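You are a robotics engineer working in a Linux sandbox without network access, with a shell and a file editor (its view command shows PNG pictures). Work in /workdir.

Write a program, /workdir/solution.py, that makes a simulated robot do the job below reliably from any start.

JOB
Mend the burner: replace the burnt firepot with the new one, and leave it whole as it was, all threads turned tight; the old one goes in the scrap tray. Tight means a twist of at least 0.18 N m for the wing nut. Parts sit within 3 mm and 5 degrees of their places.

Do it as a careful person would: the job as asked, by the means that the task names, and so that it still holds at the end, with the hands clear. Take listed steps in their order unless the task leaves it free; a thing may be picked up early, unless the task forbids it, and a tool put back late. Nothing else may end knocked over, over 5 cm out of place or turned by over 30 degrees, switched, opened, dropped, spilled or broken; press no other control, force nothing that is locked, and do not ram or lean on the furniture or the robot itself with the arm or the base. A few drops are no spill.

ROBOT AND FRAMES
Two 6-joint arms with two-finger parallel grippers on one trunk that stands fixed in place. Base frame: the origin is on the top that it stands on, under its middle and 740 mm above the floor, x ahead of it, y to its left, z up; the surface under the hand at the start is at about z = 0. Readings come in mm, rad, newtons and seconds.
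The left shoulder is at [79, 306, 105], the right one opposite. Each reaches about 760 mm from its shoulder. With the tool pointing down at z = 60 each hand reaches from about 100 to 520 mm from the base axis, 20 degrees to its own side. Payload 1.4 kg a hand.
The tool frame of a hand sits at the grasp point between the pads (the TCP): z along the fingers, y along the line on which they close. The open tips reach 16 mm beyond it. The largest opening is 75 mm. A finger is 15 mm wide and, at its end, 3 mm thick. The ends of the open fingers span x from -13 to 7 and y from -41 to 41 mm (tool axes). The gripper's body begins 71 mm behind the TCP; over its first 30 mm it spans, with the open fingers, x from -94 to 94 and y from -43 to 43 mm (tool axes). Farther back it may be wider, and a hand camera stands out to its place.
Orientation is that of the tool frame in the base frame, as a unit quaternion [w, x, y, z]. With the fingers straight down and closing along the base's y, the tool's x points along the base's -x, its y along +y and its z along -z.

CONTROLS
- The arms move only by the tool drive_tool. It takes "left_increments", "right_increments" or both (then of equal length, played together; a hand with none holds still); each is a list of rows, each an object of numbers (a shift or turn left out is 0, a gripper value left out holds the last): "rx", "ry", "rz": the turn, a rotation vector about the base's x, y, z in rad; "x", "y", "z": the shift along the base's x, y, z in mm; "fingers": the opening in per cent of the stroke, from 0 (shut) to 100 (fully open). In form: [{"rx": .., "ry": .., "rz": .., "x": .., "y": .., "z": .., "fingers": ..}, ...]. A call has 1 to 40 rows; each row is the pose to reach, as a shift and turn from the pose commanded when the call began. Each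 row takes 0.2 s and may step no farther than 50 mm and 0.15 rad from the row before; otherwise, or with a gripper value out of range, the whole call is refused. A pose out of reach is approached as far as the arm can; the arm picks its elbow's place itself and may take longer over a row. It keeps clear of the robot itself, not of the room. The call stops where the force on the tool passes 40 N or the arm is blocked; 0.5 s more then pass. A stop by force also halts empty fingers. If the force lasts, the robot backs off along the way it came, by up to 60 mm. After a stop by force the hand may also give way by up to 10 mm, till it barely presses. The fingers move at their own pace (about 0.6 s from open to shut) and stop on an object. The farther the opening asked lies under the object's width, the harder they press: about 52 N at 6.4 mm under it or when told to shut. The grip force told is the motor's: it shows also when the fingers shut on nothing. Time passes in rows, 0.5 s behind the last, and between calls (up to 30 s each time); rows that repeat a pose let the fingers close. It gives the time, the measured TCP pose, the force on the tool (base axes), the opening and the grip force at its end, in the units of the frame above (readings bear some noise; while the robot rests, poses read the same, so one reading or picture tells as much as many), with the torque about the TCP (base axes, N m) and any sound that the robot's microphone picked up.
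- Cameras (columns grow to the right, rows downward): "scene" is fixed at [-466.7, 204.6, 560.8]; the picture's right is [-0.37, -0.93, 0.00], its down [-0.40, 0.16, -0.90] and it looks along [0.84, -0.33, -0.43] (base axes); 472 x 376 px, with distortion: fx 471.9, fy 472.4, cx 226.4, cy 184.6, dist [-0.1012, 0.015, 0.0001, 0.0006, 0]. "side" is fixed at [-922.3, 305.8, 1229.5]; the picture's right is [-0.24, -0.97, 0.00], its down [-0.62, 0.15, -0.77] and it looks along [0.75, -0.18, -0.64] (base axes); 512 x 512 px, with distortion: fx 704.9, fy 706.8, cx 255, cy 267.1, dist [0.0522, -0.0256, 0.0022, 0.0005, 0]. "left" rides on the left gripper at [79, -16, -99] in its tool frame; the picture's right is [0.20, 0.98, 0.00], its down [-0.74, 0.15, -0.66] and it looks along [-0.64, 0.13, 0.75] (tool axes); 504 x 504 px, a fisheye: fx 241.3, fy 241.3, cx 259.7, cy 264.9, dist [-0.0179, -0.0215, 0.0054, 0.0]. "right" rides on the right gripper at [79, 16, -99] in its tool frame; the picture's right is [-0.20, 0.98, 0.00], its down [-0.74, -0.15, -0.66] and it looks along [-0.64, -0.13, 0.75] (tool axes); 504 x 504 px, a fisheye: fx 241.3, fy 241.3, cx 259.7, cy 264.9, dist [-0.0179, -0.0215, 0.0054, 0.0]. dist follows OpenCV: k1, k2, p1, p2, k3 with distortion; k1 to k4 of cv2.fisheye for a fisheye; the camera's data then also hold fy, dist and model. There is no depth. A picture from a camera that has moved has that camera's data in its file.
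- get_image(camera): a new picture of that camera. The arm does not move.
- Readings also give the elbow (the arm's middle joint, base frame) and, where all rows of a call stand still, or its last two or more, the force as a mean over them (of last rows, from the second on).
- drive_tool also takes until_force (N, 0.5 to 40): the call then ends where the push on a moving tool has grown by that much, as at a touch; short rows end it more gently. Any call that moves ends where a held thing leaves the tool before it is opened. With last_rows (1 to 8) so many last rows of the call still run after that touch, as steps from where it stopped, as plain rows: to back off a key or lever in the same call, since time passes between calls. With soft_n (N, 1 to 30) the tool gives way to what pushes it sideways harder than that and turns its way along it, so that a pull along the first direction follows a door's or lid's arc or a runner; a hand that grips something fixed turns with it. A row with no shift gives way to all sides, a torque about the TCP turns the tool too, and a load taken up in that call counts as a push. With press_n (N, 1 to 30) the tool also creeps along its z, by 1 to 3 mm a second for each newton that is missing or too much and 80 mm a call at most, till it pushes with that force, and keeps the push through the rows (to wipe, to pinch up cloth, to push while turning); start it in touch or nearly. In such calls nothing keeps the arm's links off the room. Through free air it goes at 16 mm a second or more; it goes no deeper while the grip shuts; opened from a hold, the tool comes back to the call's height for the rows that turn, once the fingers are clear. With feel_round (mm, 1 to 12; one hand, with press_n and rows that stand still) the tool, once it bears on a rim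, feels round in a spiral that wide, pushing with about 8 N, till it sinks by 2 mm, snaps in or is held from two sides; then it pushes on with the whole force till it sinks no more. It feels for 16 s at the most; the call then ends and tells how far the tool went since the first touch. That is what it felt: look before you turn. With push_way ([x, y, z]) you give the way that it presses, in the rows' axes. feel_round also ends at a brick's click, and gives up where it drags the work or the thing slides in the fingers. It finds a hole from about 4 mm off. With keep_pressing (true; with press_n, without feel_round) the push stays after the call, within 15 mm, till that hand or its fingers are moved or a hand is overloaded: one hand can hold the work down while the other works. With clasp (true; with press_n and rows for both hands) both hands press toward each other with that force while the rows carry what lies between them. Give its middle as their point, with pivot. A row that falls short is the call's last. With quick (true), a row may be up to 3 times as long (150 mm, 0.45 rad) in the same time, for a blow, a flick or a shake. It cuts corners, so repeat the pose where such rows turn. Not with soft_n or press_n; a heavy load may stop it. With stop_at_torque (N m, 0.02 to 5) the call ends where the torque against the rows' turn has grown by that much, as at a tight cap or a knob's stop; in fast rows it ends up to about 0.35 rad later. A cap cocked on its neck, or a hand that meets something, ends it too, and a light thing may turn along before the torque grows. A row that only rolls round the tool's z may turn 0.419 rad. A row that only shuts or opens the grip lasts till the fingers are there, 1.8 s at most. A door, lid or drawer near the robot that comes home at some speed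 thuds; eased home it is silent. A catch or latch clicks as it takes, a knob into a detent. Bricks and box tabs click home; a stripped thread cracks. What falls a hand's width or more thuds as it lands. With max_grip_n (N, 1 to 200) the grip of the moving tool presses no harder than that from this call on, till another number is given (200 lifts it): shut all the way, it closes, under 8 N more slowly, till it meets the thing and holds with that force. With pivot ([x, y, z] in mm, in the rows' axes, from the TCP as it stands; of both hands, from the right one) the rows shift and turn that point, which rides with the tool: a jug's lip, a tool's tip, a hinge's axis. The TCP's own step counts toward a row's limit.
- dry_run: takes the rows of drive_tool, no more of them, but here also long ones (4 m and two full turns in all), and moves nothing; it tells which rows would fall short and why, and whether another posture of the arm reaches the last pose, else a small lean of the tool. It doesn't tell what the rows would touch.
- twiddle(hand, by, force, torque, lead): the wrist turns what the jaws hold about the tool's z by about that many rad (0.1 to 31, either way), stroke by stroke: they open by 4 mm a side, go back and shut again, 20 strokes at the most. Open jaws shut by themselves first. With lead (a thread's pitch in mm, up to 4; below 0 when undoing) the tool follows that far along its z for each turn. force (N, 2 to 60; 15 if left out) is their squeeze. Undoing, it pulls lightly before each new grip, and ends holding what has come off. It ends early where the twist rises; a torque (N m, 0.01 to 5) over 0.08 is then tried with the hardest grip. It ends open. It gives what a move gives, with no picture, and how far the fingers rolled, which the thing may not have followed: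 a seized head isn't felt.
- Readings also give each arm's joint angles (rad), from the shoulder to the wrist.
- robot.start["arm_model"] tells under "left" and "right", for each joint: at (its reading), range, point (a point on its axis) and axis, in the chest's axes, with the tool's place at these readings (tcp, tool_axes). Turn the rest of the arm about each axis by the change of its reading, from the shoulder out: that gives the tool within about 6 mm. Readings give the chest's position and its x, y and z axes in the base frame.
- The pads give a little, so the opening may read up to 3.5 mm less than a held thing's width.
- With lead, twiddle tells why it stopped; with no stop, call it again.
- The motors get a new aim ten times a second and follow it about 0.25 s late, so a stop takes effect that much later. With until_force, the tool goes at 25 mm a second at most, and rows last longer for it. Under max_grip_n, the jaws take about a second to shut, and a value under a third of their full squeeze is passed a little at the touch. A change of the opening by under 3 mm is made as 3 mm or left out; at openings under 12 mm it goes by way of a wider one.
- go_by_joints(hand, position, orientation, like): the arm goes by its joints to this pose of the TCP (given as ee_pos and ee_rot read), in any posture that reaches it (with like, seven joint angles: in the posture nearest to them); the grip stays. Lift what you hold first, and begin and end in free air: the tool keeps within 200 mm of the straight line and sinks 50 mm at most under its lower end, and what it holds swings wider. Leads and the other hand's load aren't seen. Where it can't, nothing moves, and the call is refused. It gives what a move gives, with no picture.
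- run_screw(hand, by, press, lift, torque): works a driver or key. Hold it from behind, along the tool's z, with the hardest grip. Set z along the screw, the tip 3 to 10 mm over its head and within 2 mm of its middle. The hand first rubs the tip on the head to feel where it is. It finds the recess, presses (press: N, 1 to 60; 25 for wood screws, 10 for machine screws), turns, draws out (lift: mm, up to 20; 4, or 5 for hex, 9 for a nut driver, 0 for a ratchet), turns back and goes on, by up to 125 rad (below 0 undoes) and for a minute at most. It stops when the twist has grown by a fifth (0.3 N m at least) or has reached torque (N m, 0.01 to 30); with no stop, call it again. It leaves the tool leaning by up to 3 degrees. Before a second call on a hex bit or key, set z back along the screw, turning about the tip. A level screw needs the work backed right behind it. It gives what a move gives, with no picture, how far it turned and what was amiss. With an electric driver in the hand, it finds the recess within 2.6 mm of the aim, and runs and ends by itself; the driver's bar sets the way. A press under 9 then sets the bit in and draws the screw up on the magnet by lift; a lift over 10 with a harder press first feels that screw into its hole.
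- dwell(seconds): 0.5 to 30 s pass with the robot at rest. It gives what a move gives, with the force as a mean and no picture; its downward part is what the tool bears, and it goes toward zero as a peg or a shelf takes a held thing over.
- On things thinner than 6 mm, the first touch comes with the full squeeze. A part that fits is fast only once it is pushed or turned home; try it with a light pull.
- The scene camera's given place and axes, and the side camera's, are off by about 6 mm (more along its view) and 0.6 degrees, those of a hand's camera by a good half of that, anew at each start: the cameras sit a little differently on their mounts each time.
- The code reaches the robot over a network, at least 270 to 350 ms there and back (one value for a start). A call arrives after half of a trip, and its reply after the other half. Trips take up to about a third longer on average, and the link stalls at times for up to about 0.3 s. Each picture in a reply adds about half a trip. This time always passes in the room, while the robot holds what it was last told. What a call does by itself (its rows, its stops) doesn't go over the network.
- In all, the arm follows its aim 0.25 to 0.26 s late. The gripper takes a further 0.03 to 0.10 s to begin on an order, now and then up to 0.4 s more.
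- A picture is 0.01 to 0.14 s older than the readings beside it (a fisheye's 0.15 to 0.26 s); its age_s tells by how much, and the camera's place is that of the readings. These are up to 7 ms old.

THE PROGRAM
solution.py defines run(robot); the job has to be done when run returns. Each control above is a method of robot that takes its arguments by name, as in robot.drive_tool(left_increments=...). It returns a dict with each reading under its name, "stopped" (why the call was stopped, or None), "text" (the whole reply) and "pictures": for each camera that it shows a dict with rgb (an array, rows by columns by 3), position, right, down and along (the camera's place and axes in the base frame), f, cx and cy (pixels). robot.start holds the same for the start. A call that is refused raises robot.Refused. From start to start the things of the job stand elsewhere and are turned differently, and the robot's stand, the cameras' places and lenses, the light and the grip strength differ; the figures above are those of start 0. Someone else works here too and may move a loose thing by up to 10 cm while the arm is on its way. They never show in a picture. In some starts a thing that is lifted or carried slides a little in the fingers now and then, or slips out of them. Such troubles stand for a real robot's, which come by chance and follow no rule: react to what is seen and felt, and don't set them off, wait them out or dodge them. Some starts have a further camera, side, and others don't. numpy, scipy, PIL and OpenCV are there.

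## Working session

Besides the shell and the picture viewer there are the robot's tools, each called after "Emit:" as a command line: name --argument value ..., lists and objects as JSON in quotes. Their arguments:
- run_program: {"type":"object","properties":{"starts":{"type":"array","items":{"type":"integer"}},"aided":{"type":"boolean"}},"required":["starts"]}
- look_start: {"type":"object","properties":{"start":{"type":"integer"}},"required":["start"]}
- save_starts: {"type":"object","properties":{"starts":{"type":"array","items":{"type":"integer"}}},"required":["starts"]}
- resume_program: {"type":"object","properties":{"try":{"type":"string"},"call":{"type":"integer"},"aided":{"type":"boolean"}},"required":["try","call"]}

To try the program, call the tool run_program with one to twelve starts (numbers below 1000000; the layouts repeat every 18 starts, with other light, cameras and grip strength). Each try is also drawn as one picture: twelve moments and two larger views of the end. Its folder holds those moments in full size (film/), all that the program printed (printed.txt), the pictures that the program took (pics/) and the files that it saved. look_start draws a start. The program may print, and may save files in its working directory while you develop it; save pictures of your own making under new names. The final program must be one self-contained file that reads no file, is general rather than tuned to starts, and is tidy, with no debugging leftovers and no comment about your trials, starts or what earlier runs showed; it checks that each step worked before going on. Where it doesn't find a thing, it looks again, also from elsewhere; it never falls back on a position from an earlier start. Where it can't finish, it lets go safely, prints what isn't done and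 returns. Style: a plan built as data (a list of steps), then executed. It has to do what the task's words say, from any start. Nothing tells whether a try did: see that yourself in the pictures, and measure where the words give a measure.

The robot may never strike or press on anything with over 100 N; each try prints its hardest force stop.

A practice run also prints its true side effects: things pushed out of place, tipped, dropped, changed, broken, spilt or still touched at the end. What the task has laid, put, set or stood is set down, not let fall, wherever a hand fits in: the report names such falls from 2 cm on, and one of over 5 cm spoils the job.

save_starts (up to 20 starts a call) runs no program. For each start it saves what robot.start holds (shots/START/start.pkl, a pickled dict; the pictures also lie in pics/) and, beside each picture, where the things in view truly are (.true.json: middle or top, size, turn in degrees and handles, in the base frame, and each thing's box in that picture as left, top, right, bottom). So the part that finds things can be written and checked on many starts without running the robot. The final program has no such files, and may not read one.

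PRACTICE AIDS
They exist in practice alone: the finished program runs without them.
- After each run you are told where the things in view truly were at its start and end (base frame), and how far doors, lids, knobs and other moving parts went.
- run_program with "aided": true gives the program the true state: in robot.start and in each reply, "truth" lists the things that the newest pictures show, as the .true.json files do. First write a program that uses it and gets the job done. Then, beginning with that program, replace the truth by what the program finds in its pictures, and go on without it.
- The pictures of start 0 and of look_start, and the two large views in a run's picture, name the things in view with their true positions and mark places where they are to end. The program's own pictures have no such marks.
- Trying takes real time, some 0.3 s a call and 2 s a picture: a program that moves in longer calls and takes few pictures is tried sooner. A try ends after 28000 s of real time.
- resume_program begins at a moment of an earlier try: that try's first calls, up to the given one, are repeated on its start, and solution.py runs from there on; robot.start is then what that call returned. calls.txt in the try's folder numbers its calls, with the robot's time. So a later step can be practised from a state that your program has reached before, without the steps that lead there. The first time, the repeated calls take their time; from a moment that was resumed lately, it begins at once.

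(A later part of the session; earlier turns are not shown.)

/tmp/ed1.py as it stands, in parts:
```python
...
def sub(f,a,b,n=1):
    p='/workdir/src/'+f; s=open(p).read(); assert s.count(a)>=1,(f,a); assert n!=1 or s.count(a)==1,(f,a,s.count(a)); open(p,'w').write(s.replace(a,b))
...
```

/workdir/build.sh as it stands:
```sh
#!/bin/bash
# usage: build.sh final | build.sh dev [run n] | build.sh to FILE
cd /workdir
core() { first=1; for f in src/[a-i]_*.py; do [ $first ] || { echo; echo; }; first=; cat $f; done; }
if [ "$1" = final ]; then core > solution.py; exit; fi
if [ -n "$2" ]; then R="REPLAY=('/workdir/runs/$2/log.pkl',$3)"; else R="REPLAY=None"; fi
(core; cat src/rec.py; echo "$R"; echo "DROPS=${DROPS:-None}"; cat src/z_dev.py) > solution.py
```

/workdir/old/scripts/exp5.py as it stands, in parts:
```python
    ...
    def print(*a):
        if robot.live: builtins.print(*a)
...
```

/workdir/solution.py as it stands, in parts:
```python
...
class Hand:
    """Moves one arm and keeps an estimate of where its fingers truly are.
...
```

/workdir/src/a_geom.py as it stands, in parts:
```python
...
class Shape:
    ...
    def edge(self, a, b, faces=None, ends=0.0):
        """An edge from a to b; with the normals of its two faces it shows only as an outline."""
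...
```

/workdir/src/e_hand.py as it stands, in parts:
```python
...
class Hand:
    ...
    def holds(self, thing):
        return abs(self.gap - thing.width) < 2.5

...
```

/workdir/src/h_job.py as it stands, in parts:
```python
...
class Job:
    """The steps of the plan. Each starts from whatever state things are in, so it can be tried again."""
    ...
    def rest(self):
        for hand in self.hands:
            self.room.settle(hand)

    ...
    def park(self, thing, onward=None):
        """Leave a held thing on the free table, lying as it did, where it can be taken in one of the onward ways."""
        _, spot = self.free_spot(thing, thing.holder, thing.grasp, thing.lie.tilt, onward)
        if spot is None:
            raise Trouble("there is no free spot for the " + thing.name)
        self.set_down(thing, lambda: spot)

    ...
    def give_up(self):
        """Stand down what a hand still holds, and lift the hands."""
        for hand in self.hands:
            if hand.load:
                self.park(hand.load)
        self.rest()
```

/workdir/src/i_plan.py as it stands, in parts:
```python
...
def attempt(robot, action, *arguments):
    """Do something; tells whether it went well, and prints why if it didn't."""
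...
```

```bash
cd /workdir && cat src/i_plan.py && sed -n 1,30p src/a_geom.py
```

```text
# ---------------------------------------------------------------- the plan

Step = namedtuple("Step", "action thing seat words")

PLAN = [
    Step(Job.wake, None, None, "lift the hands"),
    Step(Job.survey, None, None, "find the things"),
    Step(Job.take_off, "first nut", "first stud", "unscrew the first wing nut and lay it aside"),
    Step(Job.take_off, "second nut", "second stud", "unscrew the second wing nut and lay it aside"),
    Step(Job.lay_aside, "bar", "pillars", "lay the baffle bar aside"),
    Step(Job.discard, "old pot", "tray", "put the burnt firepot in the scrap tray"),
    Step(Job.fit_in, "new pot", "pocket", "set the new firepot in the burner"),
    Step(Job.fit_in, "bar", "pillars", "put the baffle bar back"),
    Step(Job.screw_on, "first nut", "first stud", "screw the first wing nut on, tight"),
    Step(Job.screw_on, "second nut", "second stud", "screw the second wing nut on, tight"),
    Step(Job.rest, None, None, "take the hands clear"),
]
TRIES = 10


def attempt(robot, action, *arguments):
    """Do something; tells whether it went well, and prints why if it didn't."""
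    try:
        action(*arguments)
        return True
    except (Trouble, robot.Refused, np.linalg.LinAlgError) as trouble:
        print("Trouble:", str(trouble)[:110])
        return False


def run(robot):
    job = Job(robot)
    for number, step in enumerate(PLAN):
        arguments = (job.things[step.thing], job.seats[step.seat]) if step.thing else ()
        for hand in job.hands:
            hand.missed.clear()
        for _ in range(TRIES):
            if attempt(robot, step.action, job, *arguments):
                break
            attempt(robot, job.recover)
        else:
            attempt(robot, job.give_up)
            print("Not done:", "; ".join(left.words for left in PLAN[number:]))
            return
    print("The burner is mended.")
import itertools
from collections import namedtuple

import cv2
import numpy as np
from scipy import ndimage
from scipy.linalg import block_diag
from scipy.spatial import ConvexHull
from scipy.spatial.transform import Rotation

# ---------------------------------------------------------------- frames

UP = np.array([0.0, 0.0, 1.0])
DOWN = np.diag([-1.0, 1.0, -1.0])


def turn(vector):
    return cv2.Rodrigues(np.array(vector, float))[0]


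def turn_of(matrix):
    return Rotation.from_matrix(matrix[:3, :3]).as_rotvec()


def spin(angle):
    c, s = np.cos(angle), np.sin(angle)
    return np.array([[c, -s, 0], [s, c, 0], [0, 0, 1.0]])


def frame(place=(0, 0, 0), axes=None):
```

```bash
cd /workdir && grep -n "def edge" -B2 -A10 solution.py | cut -c1-150; grep -n "\.edge(" solution.py | cut -c1-170; sed -n 660,675p solution.py; grep -n "\.force" src/*.py *.py | grep -v "^solution" | cut -c1-140
```

```text
174-        self.edges = np.zeros((0, 13))
175-
176:    def edge(self, a, b, faces=None, ends=0.0):
177-        """An edge from a to b; with the normals of its two faces it shows only as an outline."""
178-        a, b = np.array(a, float), np.array(b, float)
179-        length = norm(b - a)
180-        count = max(1, int(round(length / self.gap)))
181-        points = a + np.outer((np.arange(count) + 0.5) / count, b - a)
182-        rest = np.r_[(b - a) / length, np.zeros(6) if faces is None else np.ravel(faces), length / count]
183-        self.edges = np.vstack([self.edges, np.c_[points, np.tile(rest, (count, 1))]])
184-
185-    def loop(self, points):
186-        for a, b in zip(points, np.roll(points, -1, 0)):
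--
274-
275-
276:def edges_in_view(picture, shape, pose, screens):
277-    """The edge points of a shape that show at this pose in the camera's frame."""
278-    edges = shape.showing(inv(pose)[:3, 3])
279-    edges = edges[picture.inside(picture.pixels(carry(pose, edges[:, :3])))]
280-    return edges[unhidden(carry(pose, edges[:, :3]), screens)]
281-
282-
283-def outline(picture, edges, pose):
284-    """The pixels of edge points, the edges' normals there, and a weight for the length that each stands for."""
285-    pixels = picture.pixels(carry(pose, edges[:, :3]))
286-    along = picture.pixels(carry(pose, edges[:, :3] + edges[:, 3:6] * edges[:, 12:])) - pixels
--
288-
289-
290:def edge_profiles(picture, pixels, normals, offsets):
291-    """How sharply the colour changes along each normal, and the factor that turns this into contrast."""
292-    spots = pixels[:, None] + normals[:, None] * offsets[None, :, None]
293-    across, along = normals[:, None] * 0.6, normals[:, None, ::-1] * [0.9, -0.9]
294-    ahead, behind = (sum(sample(picture.light, spots + side * across + k * along) for k in (-1, 0, 1)) / 3
295-                     for side in (1, -1))
296-    return np.linalg.norm(ahead - behind, axis=-1), 106 / np.sqrt((ahead + behind).mean(-1) / 2 + 0.002)
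297-
298-
299:def edge_maps(picture):
300-    """For eight directions, how likely an edge across that direction is at each pixel."""
301-    if not hasattr(picture, "maps"):
302-        gx, gy = (cv2.Sobel(picture.tone, cv2.CV_32F, i, 1 - i, scale=0.125) for i in (1, 0))
303-        whole = np.sqrt((gx ** 2 + gy ** 2).sum(-1)) + 1e-3
304-        picture.maps = []
305-        for a in np.arange(8) * np.pi / 8:
306-            part = np.linalg.norm(gx * np.cos(a) + gy * np.sin(a), axis=-1)
307-            likely = (part / whole) ** 6 * part ** 2 / (part ** 2 + 60)
308-            picture.maps.append(cv2.GaussianBlur(likely.astype(np.float32), (0, 0), 1.2))
309-    return picture.maps
187:            self.edge(a, b)
199:                    self.edge(a, b, None if bend > sharp else planes[[i, j], :3])
537:            shape.edge(*at(a, b))
539:            shape.edge(*at(a, b), faces=[[-0.7, 0, 0.7], [0, -side, 0]])
        self.bias, self.drift, heft = self.servo.add(BIAS), self.servo.add(DRIFT), self.servo.add([0.3])
        self.servo.mean[heft] = 1.0
        self.mount = inv(self.command) @ Picture(robot.start["pictures"][side]).pose
        self.part = belief.add(np.r_[ERRORS, JITTER])
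        belief.mean[self.part[6]] = -0.7
        # The joints' offsets turn the tool by some degrees, but shift it by no more than some mm.
        belief.learn(belief.slope(self.pose_at, self.part)[:3], np.zeros(3), np.diag([6.0, 11.0, 4.5]) ** 2)

    def take(self, reply):
        self.angles = self.linkage.angles(reply[self.side + "_joint angles"])
        self.geared = np.clip(self.geared, self.angles - BACKLASH, self.angles + BACKLASH)
        self.force = np.array(reply[self.side + "_force"], float)
        self.torque = np.array(reply[self.side + "_ft_torque"], float)
        self.gap = float(reply[self.side + "_finger_gap"])

    def pose_at(self, mean, angles=None):
src/e_hand.py:93:        self.force = np.array(reply[self.side + "_force"], float)
src/z_dev.py:55:_trace(Job,'set_nut',lambda s,r,n,seat,y,h:'%.2f '%h+'gap %.1f tq %.2f F%s %s'%(s.busy.gap,s.busy.torque[2],_f(s.busy.force,
src/z_dev.py:59:_trace(Hand,'reach',lambda s,r,P,*a,**k:'miss %.1f'%s.miss(P)+' '+_f(s.tool[:3,3]-P[:3,3])+' F'+_f(s.force,0))
src/z_dev.py:60:_trace(Hand,'wiggle',lambda s,r,P,*a:_f(s.tool[:3,3]-P[:3,3])+' F'+_f(s.force,0))
src/z_dev.py:61:_trace(Hand,'lower',lambda s,r,*a,**k:'%.1f'%r+' F'+_f(s.force,0))
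src/z_dev.py:62:_trace(Strokes,'comes_up',lambda s,r,y,h:'%s %.1f F%s'%(r,s.hand.tool[2,3]-s.pose(y,h)[2,3],_f(s.hand.force,0)))
src/z_dev.py:66:    if r: note('STOP',self.side,str(r)[:90],'F',_f(self.force,0),'tq%.2f'%self.torque[2])
```

```bash
cd /workdir && sed -n 1,330p src/h_job.py
```

```text
# ---------------------------------------------------------------- turning a nut

STROKE_OPENING, THREAD_START, TIGHT = 55.0, 93.3, 0.3


class Strokes:
    """A hand's half turns about a stud, between the tool's yaws low and high in the burner's frame."""

    def __init__(self, hand, seat, grasp, low):
        self.hand, self.seat, self.low, self.high = hand, seat, low, low + np.pi
        self.take(grasp)

    def take(self, grasp):
        self.grasp = flat(0, 0, -yaw_of(grasp @ frame(axes=DOWN))) @ grasp

    def upright(self, yaw, height):
        """The tool's pose at this yaw, with the nut's underside at this height."""
        return self.seat.support.pose @ flat(self.seat.x, 0, yaw, height) @ self.grasp

    def pose(self, yaw, height):
        """That pose, or one leant a little where the arm can't take it."""
        return self.hand.leaning(self.upright(yaw, height), 0.13, 0.02)

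    def sweep(self, yaws, heights, step):
        """Joint goals from the first yaw and height to the second, in turns of at most step."""
        shares = paced(int(abs(yaws[1] - yaws[0]) / step) + 2)
        return [self.hand.posture(self.pose(np.interp(k, (0, 1), yaws), np.interp(k, (0, 1), heights))) for k in shares]

    def swing(self, yaws, height):
        """Open, and go round the nut for a new grip."""
        over = height + 3
        goals = self.sweep(yaws, (over, over), 0.38) + [self.hand.posture(self.pose(yaws[1], height))]
        self.hand.go(goals, STROKE_OPENING, wait=2, quick=True)

    def comes_up(self, yaw, height):
        """Pull lightly; tells whether the nut comes along."""
        self.hand.go(self.sweep((yaw, yaw), (height, height + 10), 1), free=False)
        return self.hand.tool[2, 3] - self.pose(yaw, height)[2, 3] > 6


# ---------------------------------------------------------------- the job

# A place on a support: x and z there, the poses that fit with a cost for each, and the height at which a thing enters.
Seat = namedtuple("Seat", "support x z poses entry")

# A hand and a grasp with which something can be done, and what that costs.
Way = namedtuple("Way", "cost hand grasp")

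# Views over the table, as the arm's swing toward the middle and the hand's roll.
OVERVIEWS = ([(0, 1.92), (0.7, 1.92), (0.7, -1.92), (0, -1.92)],
             [(-0.6, 1.92), (0.35, 1.2), (1.1, 1.92), (1.1, -1.92), (0.35, -1.2), (-0.6, -1.92)])

# Shifts of the aim, in the thing's axes, for one try after another at a close fit.
PECKS = [(0, 0), (0, 0), (1.2, 0), (-1.2, 0), (0, 1.2), (0, -1.2), (2.4, 0), (-2.4, 0)]


def tray_poses():
    """Poses of a pot in the tray, each with a cost: in its middle, or else toward an end or a side."""
    foot, poses = ring(80, 44, 4, 0), []
    for yaw in np.radians(np.arange(0, 360, 15)):
        play = np.array([62, 47]) - 9 - (foot @ spin(yaw).T).max(0)[:2]
        for shift in np.array(list(itertools.product((0, -1, 1), repeat=2))) * play:
            if not shift.any() or play.min() > -3:
                poses.append((1.5 * abs(np.sin(yaw)) ** 0.5 + 10 * shift.any(), flat(*shift, yaw, TRAY_FLOOR)))
    return sorted(poses, key=first)


class Job:
    """The steps of the plan. Each starts from whatever state things are in, so it can be tried again."""

    def __init__(self, robot):
        belief = Belief()
        self.hands = [Hand(robot, side, belief) for side in ("left", "right")]
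        self.things = {thing.name: thing for thing in (
            Thing("burner", base_shape(), belief, (180, 104, BASE_TOP), top=BASE_TOP),
            Thing("old pot", pot_shape(), belief, (88, 52, POT_HEIGHT), POT_LIES, 38, 1.0),
            Thing("new pot", pot_shape(), belief, (88, 52, POT_HEIGHT), POT_LIES, 38, 1.0),
            Thing("bar", bar_shape(), belief, (164, 28, 5), BAR_LIES, 22, 0.7),
            Thing("first nut", nut_shape(), belief, (13, 13, 9), NUT_LIES, 22),
            Thing("second nut", nut_shape(), belief, (13, 13, 9), NUT_LIES, 22),
            Thing("tray", tray_shape(), belief, (130, 100, 22), top=TRAY_FLOOR, red=True),
            Thing("leaflet", leaflet_shape(), belief, margin=18),
            Thing("stand", stand_shape(), belief))}
        self.burner = burner = self.things["burner"]
        self.seats = {
            "pocket": Seat(burner, 0, POT_SEAT, [(0, flat(0, 0, yaw, POT_SEAT)) for yaw in (0, np.pi)], BASE_TOP - POT_SEAT),
            "pillars": Seat(burner, 0, BAR_SEAT, [(3 * yaw, flat(0, 0, yaw, BAR_SEAT)) for yaw in (0, np.pi)],
                            STUD_TOP - BAR_SEAT),
            "first stud": Seat(burner, -STUD_X, NUT_SEAT, None, STUD_TOP - NUT_SEAT),
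            "second stud": Seat(burner, STUD_X, NUT_SEAT, None, STUD_TOP - NUT_SEAT),
            "tray": Seat(self.things["tray"], 0, TRAY_FLOOR, tray_poses(), None)}
        for name, seat in (("old pot", "pocket"), ("bar", "pillars"), ("first nut", "first stud"),
                           ("second nut", "second stud")):
            self.things[name].set(burner, flat(self.seats[seat].x, 0, 0, self.seats[seat].z))
        self.things["stand"].set(None, np.eye(4))
        self.room = Room(self.hands, list(self.things.values()))
        self.eyes = Eyes(belief, list(self.things.values()), burner)
        self.random = np.random.default_rng(0)
        self.busy = None
        self.failed = []

    # -- looking

    def wake(self):
        """Draw the hands back from the things, and lift them."""
        for hand in self.hands:
            foot = hand.linkage.foot[:3, 3]
            away = 120 * unit((foot - hand.tool[:3, 3]) * [1, 1, 0]) + [0, 28 * np.sign(foot[1]), 30]
            hand.go(hand.line(frame(away) @ hand.tool))
        self.rest()

    def rest(self):
        for hand in self.hands:
            self.room.settle(hand)

    def overview(self, views):
        pictures = []
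        for hand, (swing, roll) in itertools.product(self.hands, views):
            self.room.travel(hand, high_posture(-swing * np.sign(hand.linkage.foot[1, 3]), roll))
            pictures.append(hand.look())
        return pictures

    def survey(self):
        """Find burner, tray, new pot and leaflet, and chart the free table."""
        pictures, wanted = [], [self.things[name] for name in ("burner", "tray", "new pot")]
        for views in OVERVIEWS:
            pictures += self.overview(views)
            for hand in self.hands:
                hand.find_mount(pictures)
            wanted = [thing for thing in wanted if not self.eyes.discover(pictures, thing)]
            if not wanted:
                break
        else:
            raise Trouble("I can't find the " + " and the ".join(thing.name for thing in wanted))
        views = [(picture, picture.pose_at(self.eyes.belief.mean)) for picture in pictures]
        bare = bare_table(views)
        self.eyes.free_table = CELL * ndimage.distance_transform_edt(np.pad(bare > 0.5, 1))[1:-1, 1:-1]
        pose, score = leaflet_pose(views, bare)
        if score > 0.45:
            self.things["leaflet"].set(None, pose)

    def watch(self, hand, *things):
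        """Take a picture, and learn from it about these things and the hand's load; tells whether the last one shows."""
        if hand.load and not hand.holds(hand.load):
            raise Trouble("the %s has left the fingers" % hand.load.name)
        picture, shows = hand.look(), False
        for thing in filter(None, (hand.load, *things)):
            shows = self.eyes.see(picture, thing)
        return shows

    def viewpoints(self, hands, place, height):
        """Up to three postures of one of the hands, from which it sees a place from different sides."""
        def postures(hand):
            bearing = np.arctan2(*(place - hand.linkage.foot[:3, 3])[1::-1])
            for roll in np.array([1.7, 0, -1.7]) + self.random.uniform(-0.2, 0.2, 3):
                for more, back in ((0, 0), (30, 0), (30, 60), (70, 0), (70, 130), (120, 220)):
                    pose = frame(place + spin(bearing) @ [-back, 0, height + more], spin(bearing + roll) @ DOWN)
                    posture, room = hand.solve(hand.leaning(pose))
                    if room > 0.03 and self.room.clearance(hand, posture)[0] > 25:
                        yield posture, 5 - (more + back) / 100 - abs(np.pi - tilt_of(hand.linkage.tool(posture)))
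                        break

        views = {hand: list(postures(hand)) for hand in hands}
        hand = max(hands, key=lambda hand: sum(worth for _, worth in views[hand]) + (hand is self.busy))
        return [(hand, posture) for posture, _ in views[hand]]

    def pictures_of(self, place, height):
        """Pictures of a place from several sides, with the tool this high over it."""
        pictures = []
        for self.busy, posture in self.viewpoints(self.hands, place, height):
            self.room.travel(self.busy, posture, STROKE)
            pictures.append(self.eyes.fix_view(self.busy.look(), self.burner))
        return pictures

    def search(self, part):
        """Find a part that has fallen or isn't where it was, and see how it lies."""
        last = part.pose
        pictures = self.pictures_of(part.place * [1, 1, 0], 185)
        for reach in (200, 420):
            if self.eyes.track_down(pictures, part, reach):
                if self.eyes.track_down(self.pictures_of(part.place, 45 + part.rise), part, 70):
                    return
            part.set(None, last)
            part.lose()
            pictures += self.overview(OVERVIEWS[0]) if reach < 400 else []
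        raise Trouble("I can't find the " + part.name)

    def look_for(self, hand, thing):
        """Look from several sides round the last place of a thing that wasn't there."""
        for looker in [hand] + [other for other in self.hands if other is not hand and not hand.load]:
            for _, posture in self.viewpoints([looker], thing.place * [1, 1, 0], 185):
                self.room.travel(looker, posture)
                if self.watch(looker, thing):
                    return
        raise Trouble("I can't find the " + thing.name)

    def check(self, hand, thing):
        """See that a thing shows unless it is hidden; else look for it, or note that it must be searched for."""
        if not self.watch(hand, thing) and self.room.hidden(hand, hand.tool, thing) < 0.4:
            if thing.lies:
                thing.lose()
            else:
                self.recover()
                self.look_for(hand, thing)
            raise Trouble("the %s wasn't in sight" % thing.name)

    def come_to(self, hand, goal, thing, height, opening=None):
        """Bring a hand this far over goal(), a tool pose that goes with the thing, and see that the thing is there."""
        planned, self.busy = goal(), hand
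        self.room.travel(hand, hand.solve(hand.leaning(raised(planned, height)))[0], opening)
        self.check(hand, thing)
        if norm(goal()[:3, 3] - planned[:3, 3]) > 25 or hand.solve(goal())[1] < 0.005:
            raise Trouble("the %s isn't where it was" % thing.name)

    def aim(self, hand, goal, thing, within, looks=3, free=True):
        """Move to goal(), a tool pose that goes with the thing, and trim by pictures till it is this near."""
        for _ in range(looks):
            planned = goal()
            hand.reach(planned, within, free=free)
            self.check(hand, thing)
            if norm(goal()[:3, 3] - planned[:3, 3]) > 15:
                raise Trouble("the %s isn't where it was" % thing.name)
            if hand.miss(goal()) < 1.2 * within:
                return
        hand.reach(goal(), within, free=free)

    # -- choosing hands, grasps and places

    def effort(self, hand, thing, grasp, pose, support=None, held=False):
        """How awkward it is to take or leave a thing at this pose."""
        tool = pose @ grasp.pose
        return self.room.effort(hand, [tool, withdrawn(tool, thing.rise)], grasp.hold.opening, thing, support,
                                thing.load(inv(grasp.pose)) if held else None)

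    def way_in(self, hand, thing, grasp, seat):
        """The least effort with which this grasp serves a seat, and the pose or the strokes that go with it."""
        best = np.inf, None
        if seat.poses:
            askew = 22 * max(np.pi - tilt_of(grasp.pose) - 0.5, 0) if seat.entry else 0
            for cost, pose in seat.poses:
                if cost + askew < best[0]:
                    cost += askew + self.effort(hand, thing, grasp, seat.support.pose @ pose, seat.support, True)
                    best = min(best, (cost, pose), key=first)
            return best
        outward = carry(seat.support.pose, [seat.x, 0, 0]) - hand.linkage.foot[:3, 3]
        low = np.arctan2(outward[1], outward[0]) - yaw_of(seat.support.pose) - np.pi / 2
        for shift in (0, -0.2, 0.2, -0.35, 0.35):
            if abs(shift) < best[0]:
                strokes = Strokes(hand, seat, grasp.pose, low + shift)
                stops = list(itertools.product(strokes.low + np.linspace(0, np.pi, 9), (seat.z + 17, seat.z)))
                cost = abs(shift) + self.room.effort(hand, (strokes.pose(*stop) for stop in stops), STROKE_OPENING, thing,
                                                     seat.support)
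                if cost < best[0]:
                    cost += 100 * max(norm(apart(strokes.upright(*stop), strokes.pose(*stop))[3:]) for stop in stops)
                best = min(best, (cost, strokes), key=first)
        return best

    def ways(self, thing, lie, price=lambda hand, grasp: 0):
        """The ways to hold a thing that lies so, cheapest first, where price tells what comes on top."""
        ways = [Way(cost + (hand is not self.busy) + price(hand, grasp), hand, grasp)
                for hand in self.hands for cost, grasp in thing.grasps(lie)]
        ways = sorted((way for way in ways if way.cost < np.inf), key=first)
        if not ways:
            raise Trouble("no hand reaches the place of the " + thing.name)
        return ways

    def ways_to(self, thing, seat):
        return self.ways(thing, thing.lies[0], lambda hand, grasp: self.way_in(hand, thing, grasp, seat)[0])

    def ways_to_tip(self, thing):
        """The ways to hold a lying thing with which it can be let go a step nearer to standing."""
        def price(_, grasp):
            body, fingers = over_table(thing.resting(thing.lie.release) @ grasp.pose, grasp.hold.opening)
            return (max(22 - body, 0) / 9) ** 2 + max(-fingers, 0) if body > 0 and fingers > -4.5 else np.inf

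        return self.ways(thing, thing.lie, price)

    def best_pick(self, thing, ways, pose, support=None, bound=np.inf):
        """Of these ways, the one in which a thing at this pose is taken best."""
        best = Way(bound, None, None)
        for (cost, hand, grasp), narrow in itertools.product(ways, (False, True)):
            if narrow:
                cost, grasp = cost + 4, Grasp(grasp.pose, grasp.hold._replace(opening=grasp.hold.width + 9))
            tool = pose @ grasp.pose
            if cost < best.cost:
                cost += self.effort(hand, thing, grasp, pose, support)
            if cost < best.cost and not thing.held:
                cost += 8 * sum(norm(apart(tool, other) * [1, 1, 1, 50, 50, 50]) < 15 for other in self.failed)
                cost += 8 * self.room.hidden(hand, withdrawn(tool, thing.rise), thing.holder or thing)
            best = min(best, Way(cost, hand, grasp), key=first)
        return best

    def free_spot(self, thing, hand, grasp, tilt, onward=None):
        """The cost and pose of a place on the free table where a thing, held so, can be left at this tilt.

        It has to be fit for one of the onward ways to take it."""
        best, rest = (np.inf, None), thing.resting(tilt)
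        body, fingers = over_table(rest @ grasp.pose, grasp.hold.opening)
        if min(body, fingers) < -6.5:
            return best
        rest = raised(rest, max(-fingers, 0))
        size = np.ptp(carry(rest, thing.corners), axis=0)[:2]
        spots = plane([(120, -600), (620, 600)], 25).reshape(-1, 3)
        spots = spots[on_map(self.eyes.free_table, spots) > 30 + size.min() / 2]
        poses = np.array([flat(x, y, yaw) for x, y, _ in spots for yaw in np.arange(0, 2 * np.pi, np.pi / 6)])
        cover = plane([-size / 2, size / 2], size.min() / 2, 10).reshape(-1, 3)
        points = np.einsum("nij,kj->nki", poses[:, :3, :3], cover) + poses[:, None, :3, 3]
        others = [other for other in self.room.obstacles([thing]) if other.holder is None]
        gaps = np.min([other.distance(points) for other in others] + [on_map(self.eyes.free_table, points) + 15], 0).min(1)
        steps = poses[:, :3, 3] - thing.place * [1, 1, 0]
        costs = np.linalg.norm(steps, axis=1) / 200 + (np.maximum(100 - gaps, 0) / 35) ** 2
        passing = thing.place * [1, 1, 0] + steps * np.array([0.35, 0.5, 0.65])[:, None, None] + 130 * UP
        tall = np.min([other.distance(passing) for other in others if other.high[2] > 130], (0, 1))
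        costs += (np.maximum(70 + thing.high[0] - tall, 0) / 30) ** 2
        for other in self.hands:
            costs += np.maximum(260 - np.linalg.norm((poses - other.linkage.foot)[:, :2, 3], axis=1), 0) / 25
        for i in np.flatnonzero(gaps > 35)[np.argsort(costs[gaps > 35])]:
            if costs[i] + (onward[0].cost if onward else 0) > best[0]:
                break
            cost = costs[i] + self.effort(hand, thing, grasp, poses[i] @ rest, held=True)
            if onward and cost < best[0]:
                way = self.best_pick(thing, onward, poses[i] @ rest, bound=best[0] - cost)
                cost += way.cost if way.hand else np.inf
            best = min(best, (cost, poses[i] @ rest), key=first)
        return best

    # -- taking and leaving

    def pick(self, thing, way):
        def goal():
```

```bash
cd /workdir && sed -n 330,704p src/h_job.py
```

```text
        def goal():
            return thing.pose @ way.grasp.pose

        hand, hold, mark = way.hand, way.grasp.hold, thing.holder or thing
        self.failed.append(goal())
        self.come_to(hand, goal, mark, thing.rise + 35, hold.opening)
        self.aim(hand, lambda: withdrawn(goal(), thing.rise), mark, 1.8, looks=2)
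        tips = over_table(goal(), hold.opening)[1]
        if tips - thing.underside < 1.5 and not (thing.standing and hold.leans):
            # What lies so low is caught only with the fingertips right down on its ground.
            self.aim(hand, lambda: withdrawn(goal(), 8), mark, 1.1, looks=2)
            if hand.lower(goal(), (-1, -4, -7)) > 7:
                raise Trouble("the fingers don't get down to the " + thing.name)
            hand.relax()
        else:
            self.aim(hand, goal, mark, 1.1, looks=2, free=tips > 6)
        hand.grip(hold.width + 7)
        hand.grip(0)
        thing.width = hold.width if hold.leans else max(hand.gap, 4)
        if not hand.holds(thing):
            thing.lose()
            raise Trouble("the fingers missed the " + thing.name)
        self.taken(hand, thing, nudged(way.grasp.pose, apart(goal(), hand.tool) * [1, 0, 1, 0, 1, 0]))
        if hand.drive(hand.line(raised(hand.tool, thing.rise), 8), free=False):
            thing.lose()
            hand.load = None
            raise Trouble("the %s didn't come along" % thing.name)
        self.failed.pop()
        self.watch(hand)
        hand.rise(25)

    def taken(self, hand, thing, grasp):
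        thing.set(hand, inv(grasp), (1.0, 0.3, 1.0), (0.5, 1.5, 8 if thing.lie is NUT_LIES[0] else 0.5))
        hand.load = thing

    def leave(self, thing, place, support, spread):
        """Open, note where the thing now lies, with the tilt that it has at this place, and rise clear of it."""
        hand = thing.holder
        hand.let_go(np.clip(thing.width + 15, thing.lie.hold.opening, STROKE))
        pose = frame(thing.pose[:3, 3], spin(yaw_of(thing.pose @ inv(place))) @ place[:3, :3])
        thing.set(support, inv(support.pose) @ pose if support else pose, *spread)
        hand.rise(thing.rise + 10, 12)

    def set_down(self, thing, place, support=None):
        """Leave a held thing at place() on the table or in the tray, by touch."""
        def goal():
            return place() @ inv(thing.local)

        hand = self.busy = thing.holder
        if support:
            self.come_to(hand, goal, support, 55)
            self.aim(hand, lambda: raised(goal(), 28), support, 1.5)
        else:
            self.room.travel(hand, hand.solve(hand.leaning(raised(goal(), 50)))[0])
            self.watch(hand)
        hand.reach(raised(goal(), 14), 2)
        height = hand.lower(goal(), np.arange(4, -21, -4))
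        if abs(height) > 13 or not hand.holds(thing):
            raise Trouble("the %s didn't come to stand" % thing.name)
        self.leave(thing, place(), support, ((2, 2, 1.5), (0.3, 0.3, 4)))
        if not self.watch(hand, support, thing):
            thing.lose()
        hand.rise(25)

    def park(self, thing, onward=None):
        """Leave a held thing on the free table, lying as it did, where it can be taken in one of the onward ways."""
        _, spot = self.free_spot(thing, thing.holder, thing.grasp, thing.lie.tilt, onward)
        if spot is None:
            raise Trouble("there is no free spot for the " + thing.name)
        self.set_down(thing, lambda: spot)

    def take(self, thing, ways):
        """Pick a thing up in one of these ways; where none suits the place it lies at, move it instead."""
        pinches = [Way(cost + 12, hand, grasp) for cost, grasp in thing.pinches() for hand in self.hands]
        direct = self.best_pick(thing, ways, thing.pose, thing.holder)
        easy = self.best_pick(thing, self.ways(thing, thing.lie) + sorted(pinches, key=first), thing.pose, thing.holder)
        if not easy.hand:
            thing.lose()
            raise Trouble("no hand reaches the " + thing.name)
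        if direct.cost < easy.cost + ways[0].cost + 7:
            self.pick(thing, direct)
        else:
            self.pick(thing, easy)
            self.park(thing, ways)
            if not easy.grasp.hold.leans:
                thing.lose()

    def tip(self, thing):
        """Let a held thing go at the tilt from which it rolls on toward standing."""
        _, spot = self.free_spot(thing, thing.holder, thing.grasp, thing.lie.release)
        if spot is None:
            self.park(thing, self.ways_to_tip(thing))
        else:
            self.set_down(thing, lambda: spot)
            thing.lose()

    def stand_up(self, thing):
        """See to it that a part which may have fallen is found, and the right way up."""
        for _ in range(16):
            if not thing.known:
                self.search(thing)
            elif thing.standing:
                return
            elif thing.held:
                self.tip(thing)
            else:
                self.take(thing, self.ways_to_tip(thing))
        raise Trouble("the %s won't stand" % thing.name)

    def fetch(self, thing, seat):
        """Get a thing into a hand that can bring it to the seat; gives the pose or the strokes that go with the grasp."""
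        for _ in range(5):
            self.stand_up(thing)
            if not thing.held:
                self.take(thing, self.ways_to(thing, seat))
            if thing.held:
                effort, way = self.way_in(thing.holder, thing, thing.grasp, seat)
                if effort < 15 or effort < 15 + self.ways_to(thing, seat)[0].cost:
                    return way
                self.park(thing, self.ways_to(thing, seat))
        raise Trouble("I can't get a good hold of the " + thing.name)

    def lay_aside(self, thing, seat):
        """Stand a thing on the table, clear of the burner, where it can be taken for the seat."""
        for _ in range(4):
            self.stand_up(thing)
            points = carry(thing.pose, thing.points)
            if not thing.held:
                if thing.pose[2, 3] < 8 and min(other.distance(points).min() for other in self.room.obstacles([thing])) > 25:
                    return
                ways = self.ways_to(thing, seat)
                grasps = {way.hand: way.grasp for way in ways[::-1]}
                room = {hand: min(self.free_spot(thing, hand, grasps[hand], thing.lie.tilt)[0], 20) for hand in grasps}
                self.take(thing, sorted((way._replace(cost=way.cost + room[way.hand]) for way in ways), key=first))
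            if thing.held:
                self.park(thing, self.ways_to(thing, seat))
        raise Trouble("the %s doesn't come to lie clear" % thing.name)

    def lies_in(self, thing, tray):
        """Whether a thing lies level on the tray's floor; one that is lost is searched for first."""
        if not thing.known:
            self.search(thing)
        pose = inv(tray.pose) @ thing.pose
        level = tilt_of(pose @ inv(thing.resting(thing.lie.tilt))) < 0.1 and carry(pose, thing.corners)[:, 2].min() < 14
        return level and not thing.held and (np.abs(carry(pose, thing.middle)[:2]) < 32).all()

    def discard(self, thing, seat):
        """Stand a thing in the tray."""
        if not self.lies_in(thing, seat.support):
            pose = self.fetch(thing, seat)
            self.set_down(thing, lambda: seat.support.pose @ pose, seat.support)
            if not self.lies_in(thing, seat.support):
                raise Trouble("the %s doesn't stand well in the %s" % (thing.name, seat.support.name))

    def off_seat(self, thing, seat):
        return inv(seat.support.pose @ flat(seat.x, 0, 0, seat.z)) @ thing.pose

    def seated(self, thing, seat):
        off = self.off_seat(thing, seat)
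        return norm(off[:2, 3]) < 3 and abs(off[2, 3]) < 3.5 and tilt_of(off) < np.radians(3.5)

    def fit_in(self, thing, seat):
        """Put the pot into its pocket, or the bar over its studs."""
        def goal(shift=(0, 0), height=0.0):
            return seat.support.pose @ pose @ frame((*shift, height)) @ inv(thing.local)

        pose = self.fetch(thing, seat)
        hand, heights = thing.holder, np.r_[np.arange(seat.entry - 5, 0, -7), -2, -6]
        self.come_to(hand, goal, seat.support, seat.entry + 50)
        self.aim(hand, lambda: goal(height=seat.entry + 16), seat.support, 1.5, looks=1)
        for shift in PECKS:
            self.aim(hand, lambda: goal(shift, seat.entry + 4), seat.support, 0.7, looks=4)
            height = hand.lower(goal(shift), heights)
            if height > 8:
                hand.wiggle(goal(shift, height - 4.5), thing.place)
                hand.lower(goal(shift), heights[heights < height - 4])
            thing.loosen((1, 0, 1), (0, 3, 0))
            self.watch(hand, seat.support)
            if self.seated(thing, seat):
                break
            hand.go(hand.line(raised(hand.tool, goal(height=seat.entry + 6)[2, 3] - hand.tool[2, 3]), 6), free=False)
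        else:
            raise Trouble("the %s won't go in" % thing.name)
        self.leave(thing, seat.support.pose @ pose, seat.support, ((1, 1, 2), (1, 2, 1)))
        if not self.watch(hand, seat.support, thing) or not self.seated(thing, seat):
            thing.lose()
            raise Trouble("the %s doesn't sit in its place" % thing.name)
        thing.set(seat.support, flat(*thing.local[:2, 3], yaw_of(thing.local), seat.z))
        hand.rise(25)

    # -- the nuts

    def set_nut(self, nut, seat, yaw, height):
        nut.set(seat.support, flat(seat.x, 0, yaw, np.clip(height, seat.z, THREAD_START)))
        nut.lie, nut.width = nut.lies[0], nut.lies[0].hold.width

    def on_stud(self, nut, seat):
        """Whether a nut is on this stud; one that is lost is searched for first."""
        if not nut.known:
            self.search(nut)
            off = self.off_seat(nut, seat)
            if norm(off[:2, 3]) < 7 and tilt_of(off) < 0.3 and off[2, 3] > -6:
                self.set_nut(nut, seat, yaw_of(off), seat.z + off[2, 3])
        return nut.holder is seat.support

    def come_to_nut(self, nut, seat, twist):
        """Bring open fingers round a nut on its stud, twisted so against its wings; gives the strokes and their yaw."""
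        height = nut.local[2, 3]
        _, hand, grasp = self.ways_to(nut, seat)[0]
        strokes = self.way_in(hand, nut, grasp, seat)[1]
        self.come_to(hand, lambda: strokes.pose(strokes.low + np.pi / 2, height), seat.support, 65, STROKE_OPENING)
        grasp = next((way.grasp for way in self.ways_to(nut, seat) if way.hand is hand), grasp)
        strokes = self.way_in(hand, nut, grasp, seat)[1] or strokes
        for end in (strokes.high, strokes.low):
            self.come_to(hand, lambda: strokes.pose(end, height), seat.support, 45)
        nut.loosen((0.3, 0.3, 1.0), (0, 0, 50))
        self.check(hand, nut)
        self.set_nut(nut, seat, yaw_of(nut.local), nut.local[2, 3])
        height = nut.local[2, 3]
        yaw = strokes.low + (yaw_of(nut.local) + twist - strokes.low) % np.pi
        self.come_to(hand, lambda: strokes.pose(yaw, height), seat.support, 35)
        self.aim(hand, lambda: strokes.pose(yaw, height + 14), seat.support, 1.5, looks=1)
        return strokes, yaw

    def stroke(self, strokes, nut, yaws, step, limit):
        """Shut the fingers on a nut and turn it from one yaw to the other; tells whether that met this torque."""
        hand, height = strokes.hand, nut.local[2, 3]
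        hand.reach(strokes.pose(yaws[0], height), 1.4, 10, tries=2, free=False)
        end = max(height + PITCH * (yaws[1] - yaws[0]) / (2 * np.pi), strokes.seat.z)
        stopped = hand.drive(strokes.sweep(yaws, (height, end), step), 0, free=False, wait=2, quick=True, stop_at_torque=limit)
        if stopped and not hand.holds(nut):
            hand.grip(0)
        if not hand.holds(nut):
            raise Trouble("the fingers missed the " + nut.name)
        self.set_nut(nut, strokes.seat, yaws[1] + TWIST * np.sign(yaws[0] - yaws[1]), end)
        return bool(stopped)

    def lifts_off(self, strokes, nut, yaw):
        """Lift a gripped nut off its stud, if a light pull moves it."""
        hand = strokes.hand
        if not strokes.comes_up(yaw, nut.local[2, 3]):
            return False
        self.taken(hand, nut, flat(0, 0, TWIST) @ strokes.grasp)
        hand.rise(12, 5, free=False)
        self.watch(hand, strokes.seat.support)
        hand.rise(20)
        return True

    def unscrew(self, nut, seat):
        """Turn a nut off its stud by half turns, and lift it."""
        strokes, yaw = self.come_to_nut(nut, seat, TWIST)
        hand = strokes.hand
        if nut.local[2, 3] > THREAD_START - 2.5:
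            # At the end of the stud it may lie loose, or be caught askew: then it is first turned in.
            hand.reach(strokes.pose(yaw, nut.local[2, 3]), 1.4, 10, tries=2, free=False)
            hand.grip(0)
            if hand.holds(nut) and self.lifts_off(strokes, nut, yaw):
                return
            self.stroke(strokes, nut, (yaw, strokes.low), 0.2, 0.3)
            strokes.swing((strokes.low, strokes.high), nut.local[2, 3])
            self.stroke(strokes, nut, (strokes.high, strokes.low), 0.2, 0.3)
            yaw = strokes.low
        for count in range(20):
            height = nut.local[2, 3]
            if count % 3 == 1:
                self.aim(hand, lambda: strokes.pose(yaw, height), seat.support, 1.3, looks=1, free=False)
            near_end = height > THREAD_START - 2
            if self.stroke(strokes, nut, (yaw, strokes.high), 0.1 if count < 2 else 0.3, 0.45 if near_end else 5):
                raise Trouble("the %s doesn't turn" % nut.name)
            if near_end and self.lifts_off(strokes, nut, strokes.high):
                return
            yaw = strokes.low
            strokes.swing((strokes.high, yaw), nut.local[2, 3])
        raise Trouble("the %s doesn't come off" % nut.name)

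    def take_off(self, nut, seat):
        """Unscrew a nut and stand it on the table."""
        if self.on_stud(nut, seat):
            self.unscrew(nut, seat)
        self.lay_aside(nut, seat)

    def start_thread(self, nut, seat):
        """Set a nut on its stud and give it half a turn, till it holds against a pull; gives the strokes."""
        def goal(shift=(0, 0), height=STUD_TOP):
            strokes.take(frame((*shift, 0)) @ inv(nut.local))
            return strokes.pose(strokes.high, height)

        strokes = self.fetch(nut, seat)
        hand, ends, pressed = strokes.hand, (strokes.high, strokes.low), THREAD_START - 4.5
        self.come_to(hand, goal, seat.support, 35)
        for shift in PECKS:
            self.aim(hand, lambda: goal(height=STUD_TOP + 9), seat.support, 1.3, looks=1)
            self.aim(hand, lambda: goal(shift, STUD_TOP + 2.8), seat.support, 0.6, looks=4)
            hand.go(hand.line(goal(shift, pressed), 3), free=False)
            goal()
            hand.go(strokes.sweep(ends, (pressed, pressed), 0.14), free=False)
            if not hand.holds(nut):
                raise Trouble("the %s has left the fingers" % nut.name)
            if not strokes.comes_up(strokes.low, THREAD_START - 1):
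                hand.load = None
                self.set_nut(nut, seat, strokes.low + TWIST, THREAD_START - PITCH / 2)
                return strokes
            hand.go(strokes.sweep(ends[::-1], (STUD_TOP + 9,) * 2, 0.14))
            nut.loosen((1, 0, 1), (0, 3, 0))
        self.recover()
        self.park(nut, self.ways_to(nut, seat))
        raise Trouble("the %s doesn't take the thread" % nut.name)

    def screw_on(self, nut, seat):
        """Run a nut down its stud by half turns, and turn it tight."""
        if self.on_stud(nut, seat) and nut.local[2, 3] > THREAD_START - 1.5:
            self.unscrew(nut, seat)
        if nut.holder is seat.support:
            strokes, yaw = self.come_to_nut(nut, seat, -TWIST)
        else:
            strokes = self.start_thread(nut, seat)
            strokes.swing((strokes.low, strokes.high), nut.local[2, 3])
            yaw = strokes.high
        hand, friction = strokes.hand, [0.08]
        for count in range(20):
            height = nut.local[2, 3]
            if count % 3 == 0:
                self.aim(hand, lambda: strokes.pose(yaw, height), seat.support, 1.3, looks=1, free=False)
            step, limit = (0.3, 0.3) if height > seat.z + 1.7 else (0.085, 0.17)
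            if not self.stroke(strokes, nut, (yaw, strokes.low), step, limit):
                friction.append(hand.torque[2])
            elif self.tighten(strokes, nut, np.median(friction) + TIGHT):
                break
            yaw = strokes.high
            strokes.swing((strokes.low, yaw), nut.local[2, 3])
        else:
            raise Trouble("the %s doesn't get tight" % nut.name)
        hand.let_go(STROKE_OPENING)
        hand.rise(30, 10)
        nut.loosen((0.3, 0.3, 2.5), (0, 0, 20))
        if not self.watch(hand, seat.support, nut) or not self.seated(nut, seat):
            raise Trouble("the %s isn't down on the bar" % nut.name)
        hand.rise(25)

    def tighten(self, strokes, nut, enough):
        """Turn on by small steps till the twist reads enough; False where the stroke ends first."""
        hand, height = strokes.hand, nut.local[2, 3]
        off = yaw_of(inv(strokes.seat.support.pose) @ hand.tool @ inv(strokes.grasp)) - strokes.low
        twists = [hand.torque[2]]
        for yaw in np.arange(strokes.low + wrap(off - np.pi / 2) + np.pi / 2, strokes.low, -0.045)[1:]:
            hand.drive([hand.posture(strokes.pose(yaw, height))], free=False)
            twists.append(hand.torque[2])
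            if np.mean(twists[-2:]) > enough or twists[-1] > enough + 0.12:
                self.set_nut(nut, strokes.seat, yaw + TWIST, height)
                return True
        return False

    # -- when something goes wrong

    def recover(self):
        """Bring the busy hand into free air, with its load if it still has it."""
        hand = self.busy
        if hand is None:
            return
        if hand.load:
            hand.grip(0)
            if not hand.holds(hand.load):
                hand.load.lose()
                hand.load = None
        if not hand.load:
            hand.let_go(min(max(hand.gap + 20, STROKE_OPENING), STROKE))
        if self.room.clearance(hand, hand.angles)[0] < 25:
            hand.rise(45, 10, free=False)

    def give_up(self):
        """Stand down what a hand still holds, and lift the hands."""
        for hand in self.hands:
            if hand.load:
                self.park(hand.load)
        self.rest()
```

```bash
cd /workdir && cat > /tmp/e20.py <<'E'
import sys; sys.path.insert(0,'/tmp')
from ed1 import sub
sub('a_geom.py','def edge(self, a, b, faces=None, ends=0.0):','def edge(self, a, b, faces=None):')
sub('e_hand.py','''        self.force = np.array(reply[self.side + "_force"], float)\n''','')
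sub('h_job.py','''    def give_up(self):
        """Stand down what a hand still holds, and lift the hands."""
        for hand in self.hands:
            if hand.load:
                self.park(hand.load)
        self.rest()''','''    def empty_hands(self):
        """Leave on the table what a hand still holds."""
        for hand in self.hands:
            if hand.load:
                self.park(hand.load)''')
sub('i_plan.py','TRIES = 10\n','WAY_OUT = [Job.empty_hands, Job.recover, Job.empty_hands, Job.recover, Job.rest]\nTRIES = 10\n')
sub('i_plan.py','''            attempt(robot, job.give_up)
''','''            for action in WAY_OUT:
                attempt(robot, action, job)
''')
sub('i_plan.py','np.linalg.LinAlgError) as','ValueError, cv2.error) as')
E
./py /tmp/e20.py; grep -n "give_up" src/*.py *.py | grep -v ^solution | cut -c1-160; sed -n 40,54p src/z_dev.py | cut -c1-220
```

```text
src/z_dev.py:46:for _n in 'wake survey search look_for come_to aim pick set_down park take tip fetch lay_aside discard fit_in come_to_nut take_off unscrew start
    del _fits[:]; before=self.view(p,t)[0]; t0=_tm.process_time(); r=_see(self,p,t); after=self.view(p,t)[0]; d=apart(before,after)
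    note('see',t.name,'OK' if r else 'NO',*['%s%.2f/%.0f/c%.0f%s'%(n[:2],f.share,f.count,f.cost,'/%.2f'%f.colour if n[1]=='l' else '') for n,f in _fits],'d',_f(np.r_[d[:3],np.degrees(d[3:])]),
         'loc' if t.holder else 'at',_p(t.local) if not isinstance(t.holder,Hand) else _f(np.r_[t.local[:3,3],np.degrees(turn_of(t.local@frame(axes=DOWN)))]),_truth(t),'cpu%.1f'%(_tm.process_time()-t0) if _tm.process_tim
    if Dev.hook: Dev.hook(self,p,t,list(_fits),before)
    return r
Eyes.see=_see2
for _n in 'wake survey search look_for come_to aim pick set_down park take tip fetch lay_aside discard fit_in come_to_nut take_off unscrew start_thread screw_on recover give_up rest'.split():
    _o=getattr(Job,_n); _w=_trace(Job,_n)
    PLAN[:]=[s._replace(action=_w) if s.action is _o else s for s in PLAN]
_trace(Job,'ways',lambda s,r,t,*a:' '.join('%s%.1f/%.0f'%(h.side[0],c,np.degrees(np.pi-tilt_of(g.pose))) for c,h,g in r[:3]))
_trace(Eyes,'track_down',lambda s,r,p,t,reach:'%s %s reach %d %s inb %s lie %s %s'%(t.name,r,reach,_p(t.pose),_f(carry(inv(Dev.job.burner.pose),t.place),0),t.lie.tilt,_truth(t)))
_trace(Job,'free_spot',lambda s,r,*a:'%s %.1f %s'%(a[1].side,r[0],None if r[1] is None else _p(r[1])))
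_trace(Job,'tighten',lambda s,r,st,n,e:'%s enough %.2f read %.2f'%(r,e,st.hand.torque[2]))
_trace(Job,'seated',lambda s,r,t,seat:'%s %s'%(r,_p(inv(flat(seat.x,0,0,seat.z))@inv(seat.support.pose)@t.pose)))
_trace(Job,'taken',lambda s,r,h,t,g:'%s gap %.1f lean %.0f'%(h.side,h.gap,np.degrees(np.pi-tilt_of(g))))
```

```bash
cd /workdir && cat > /tmp/e21.py <<'E'
import sys; sys.path.insert(0,'/tmp')
from ed1 import sub
sub('z_dev.py','recover give_up rest','recover empty_hands rest')
sub('z_dev.py','Eyes.see=_see2\n','''Eyes.see=_see2
_take=Hand.take
def _take2(self,reply):
    self.force=np.array(reply[self.side+'_force'],float); return _take(self,reply)
Hand.take=_take2
''')
E
grep -q _take2 src/z_dev.py || ./py /tmp/e21.py; cat src/i_plan.py | sed -n 17,50p; ./build.sh dev && (timeout 400 ./py fake.py 1 13 2>&1 | tail -4 | cut -c1-200); ./build.sh final; ./py /tmp/unused.py; ./py -c "import ast;ast.parse(open('solution.py').read());print('ok')"
```

```text
]
WAY_OUT = [Job.empty_hands, Job.recover, Job.empty_hands, Job.recover, Job.rest]
TRIES = 10


def attempt(robot, action, *arguments):
    """Do something; tells whether it went well, and prints why if it didn't."""
    try:
        action(*arguments)
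        return True
    except (Trouble, robot.Refused, ValueError, cv2.error) as trouble:
        print("Trouble:", str(trouble)[:110])
        return False


def run(robot):
    job = Job(robot)
    for number, step in enumerate(PLAN):
        arguments = (job.things[step.thing], job.seats[step.seat]) if step.thing else ()
        for hand in job.hands:
            hand.missed.clear()
        for _ in range(TRIES):
            if attempt(robot, step.action, job, *arguments):
                break
            attempt(robot, job.recover)
        else:
            for action in WAY_OUT:
                attempt(robot, action, job)
            print("Not done:", "; ".join(left.words for left in PLAN[number:]))
            return
    print("The burner is mended.")
1 The burner is mended.
  cpu 35 t 682 calls 317 leaf {} ['l0', 'l8', 'l8', 'l42', 'l0', 'l0', 'l0', 'l8']
13 The burner is mended.
  cpu 45 t 701 calls 309 leaf {} ['l0', 'l4', 'r8', 'r42', 'r0', 'r8', 'l0', 'r0']
unused def run
133 2345
ok
```

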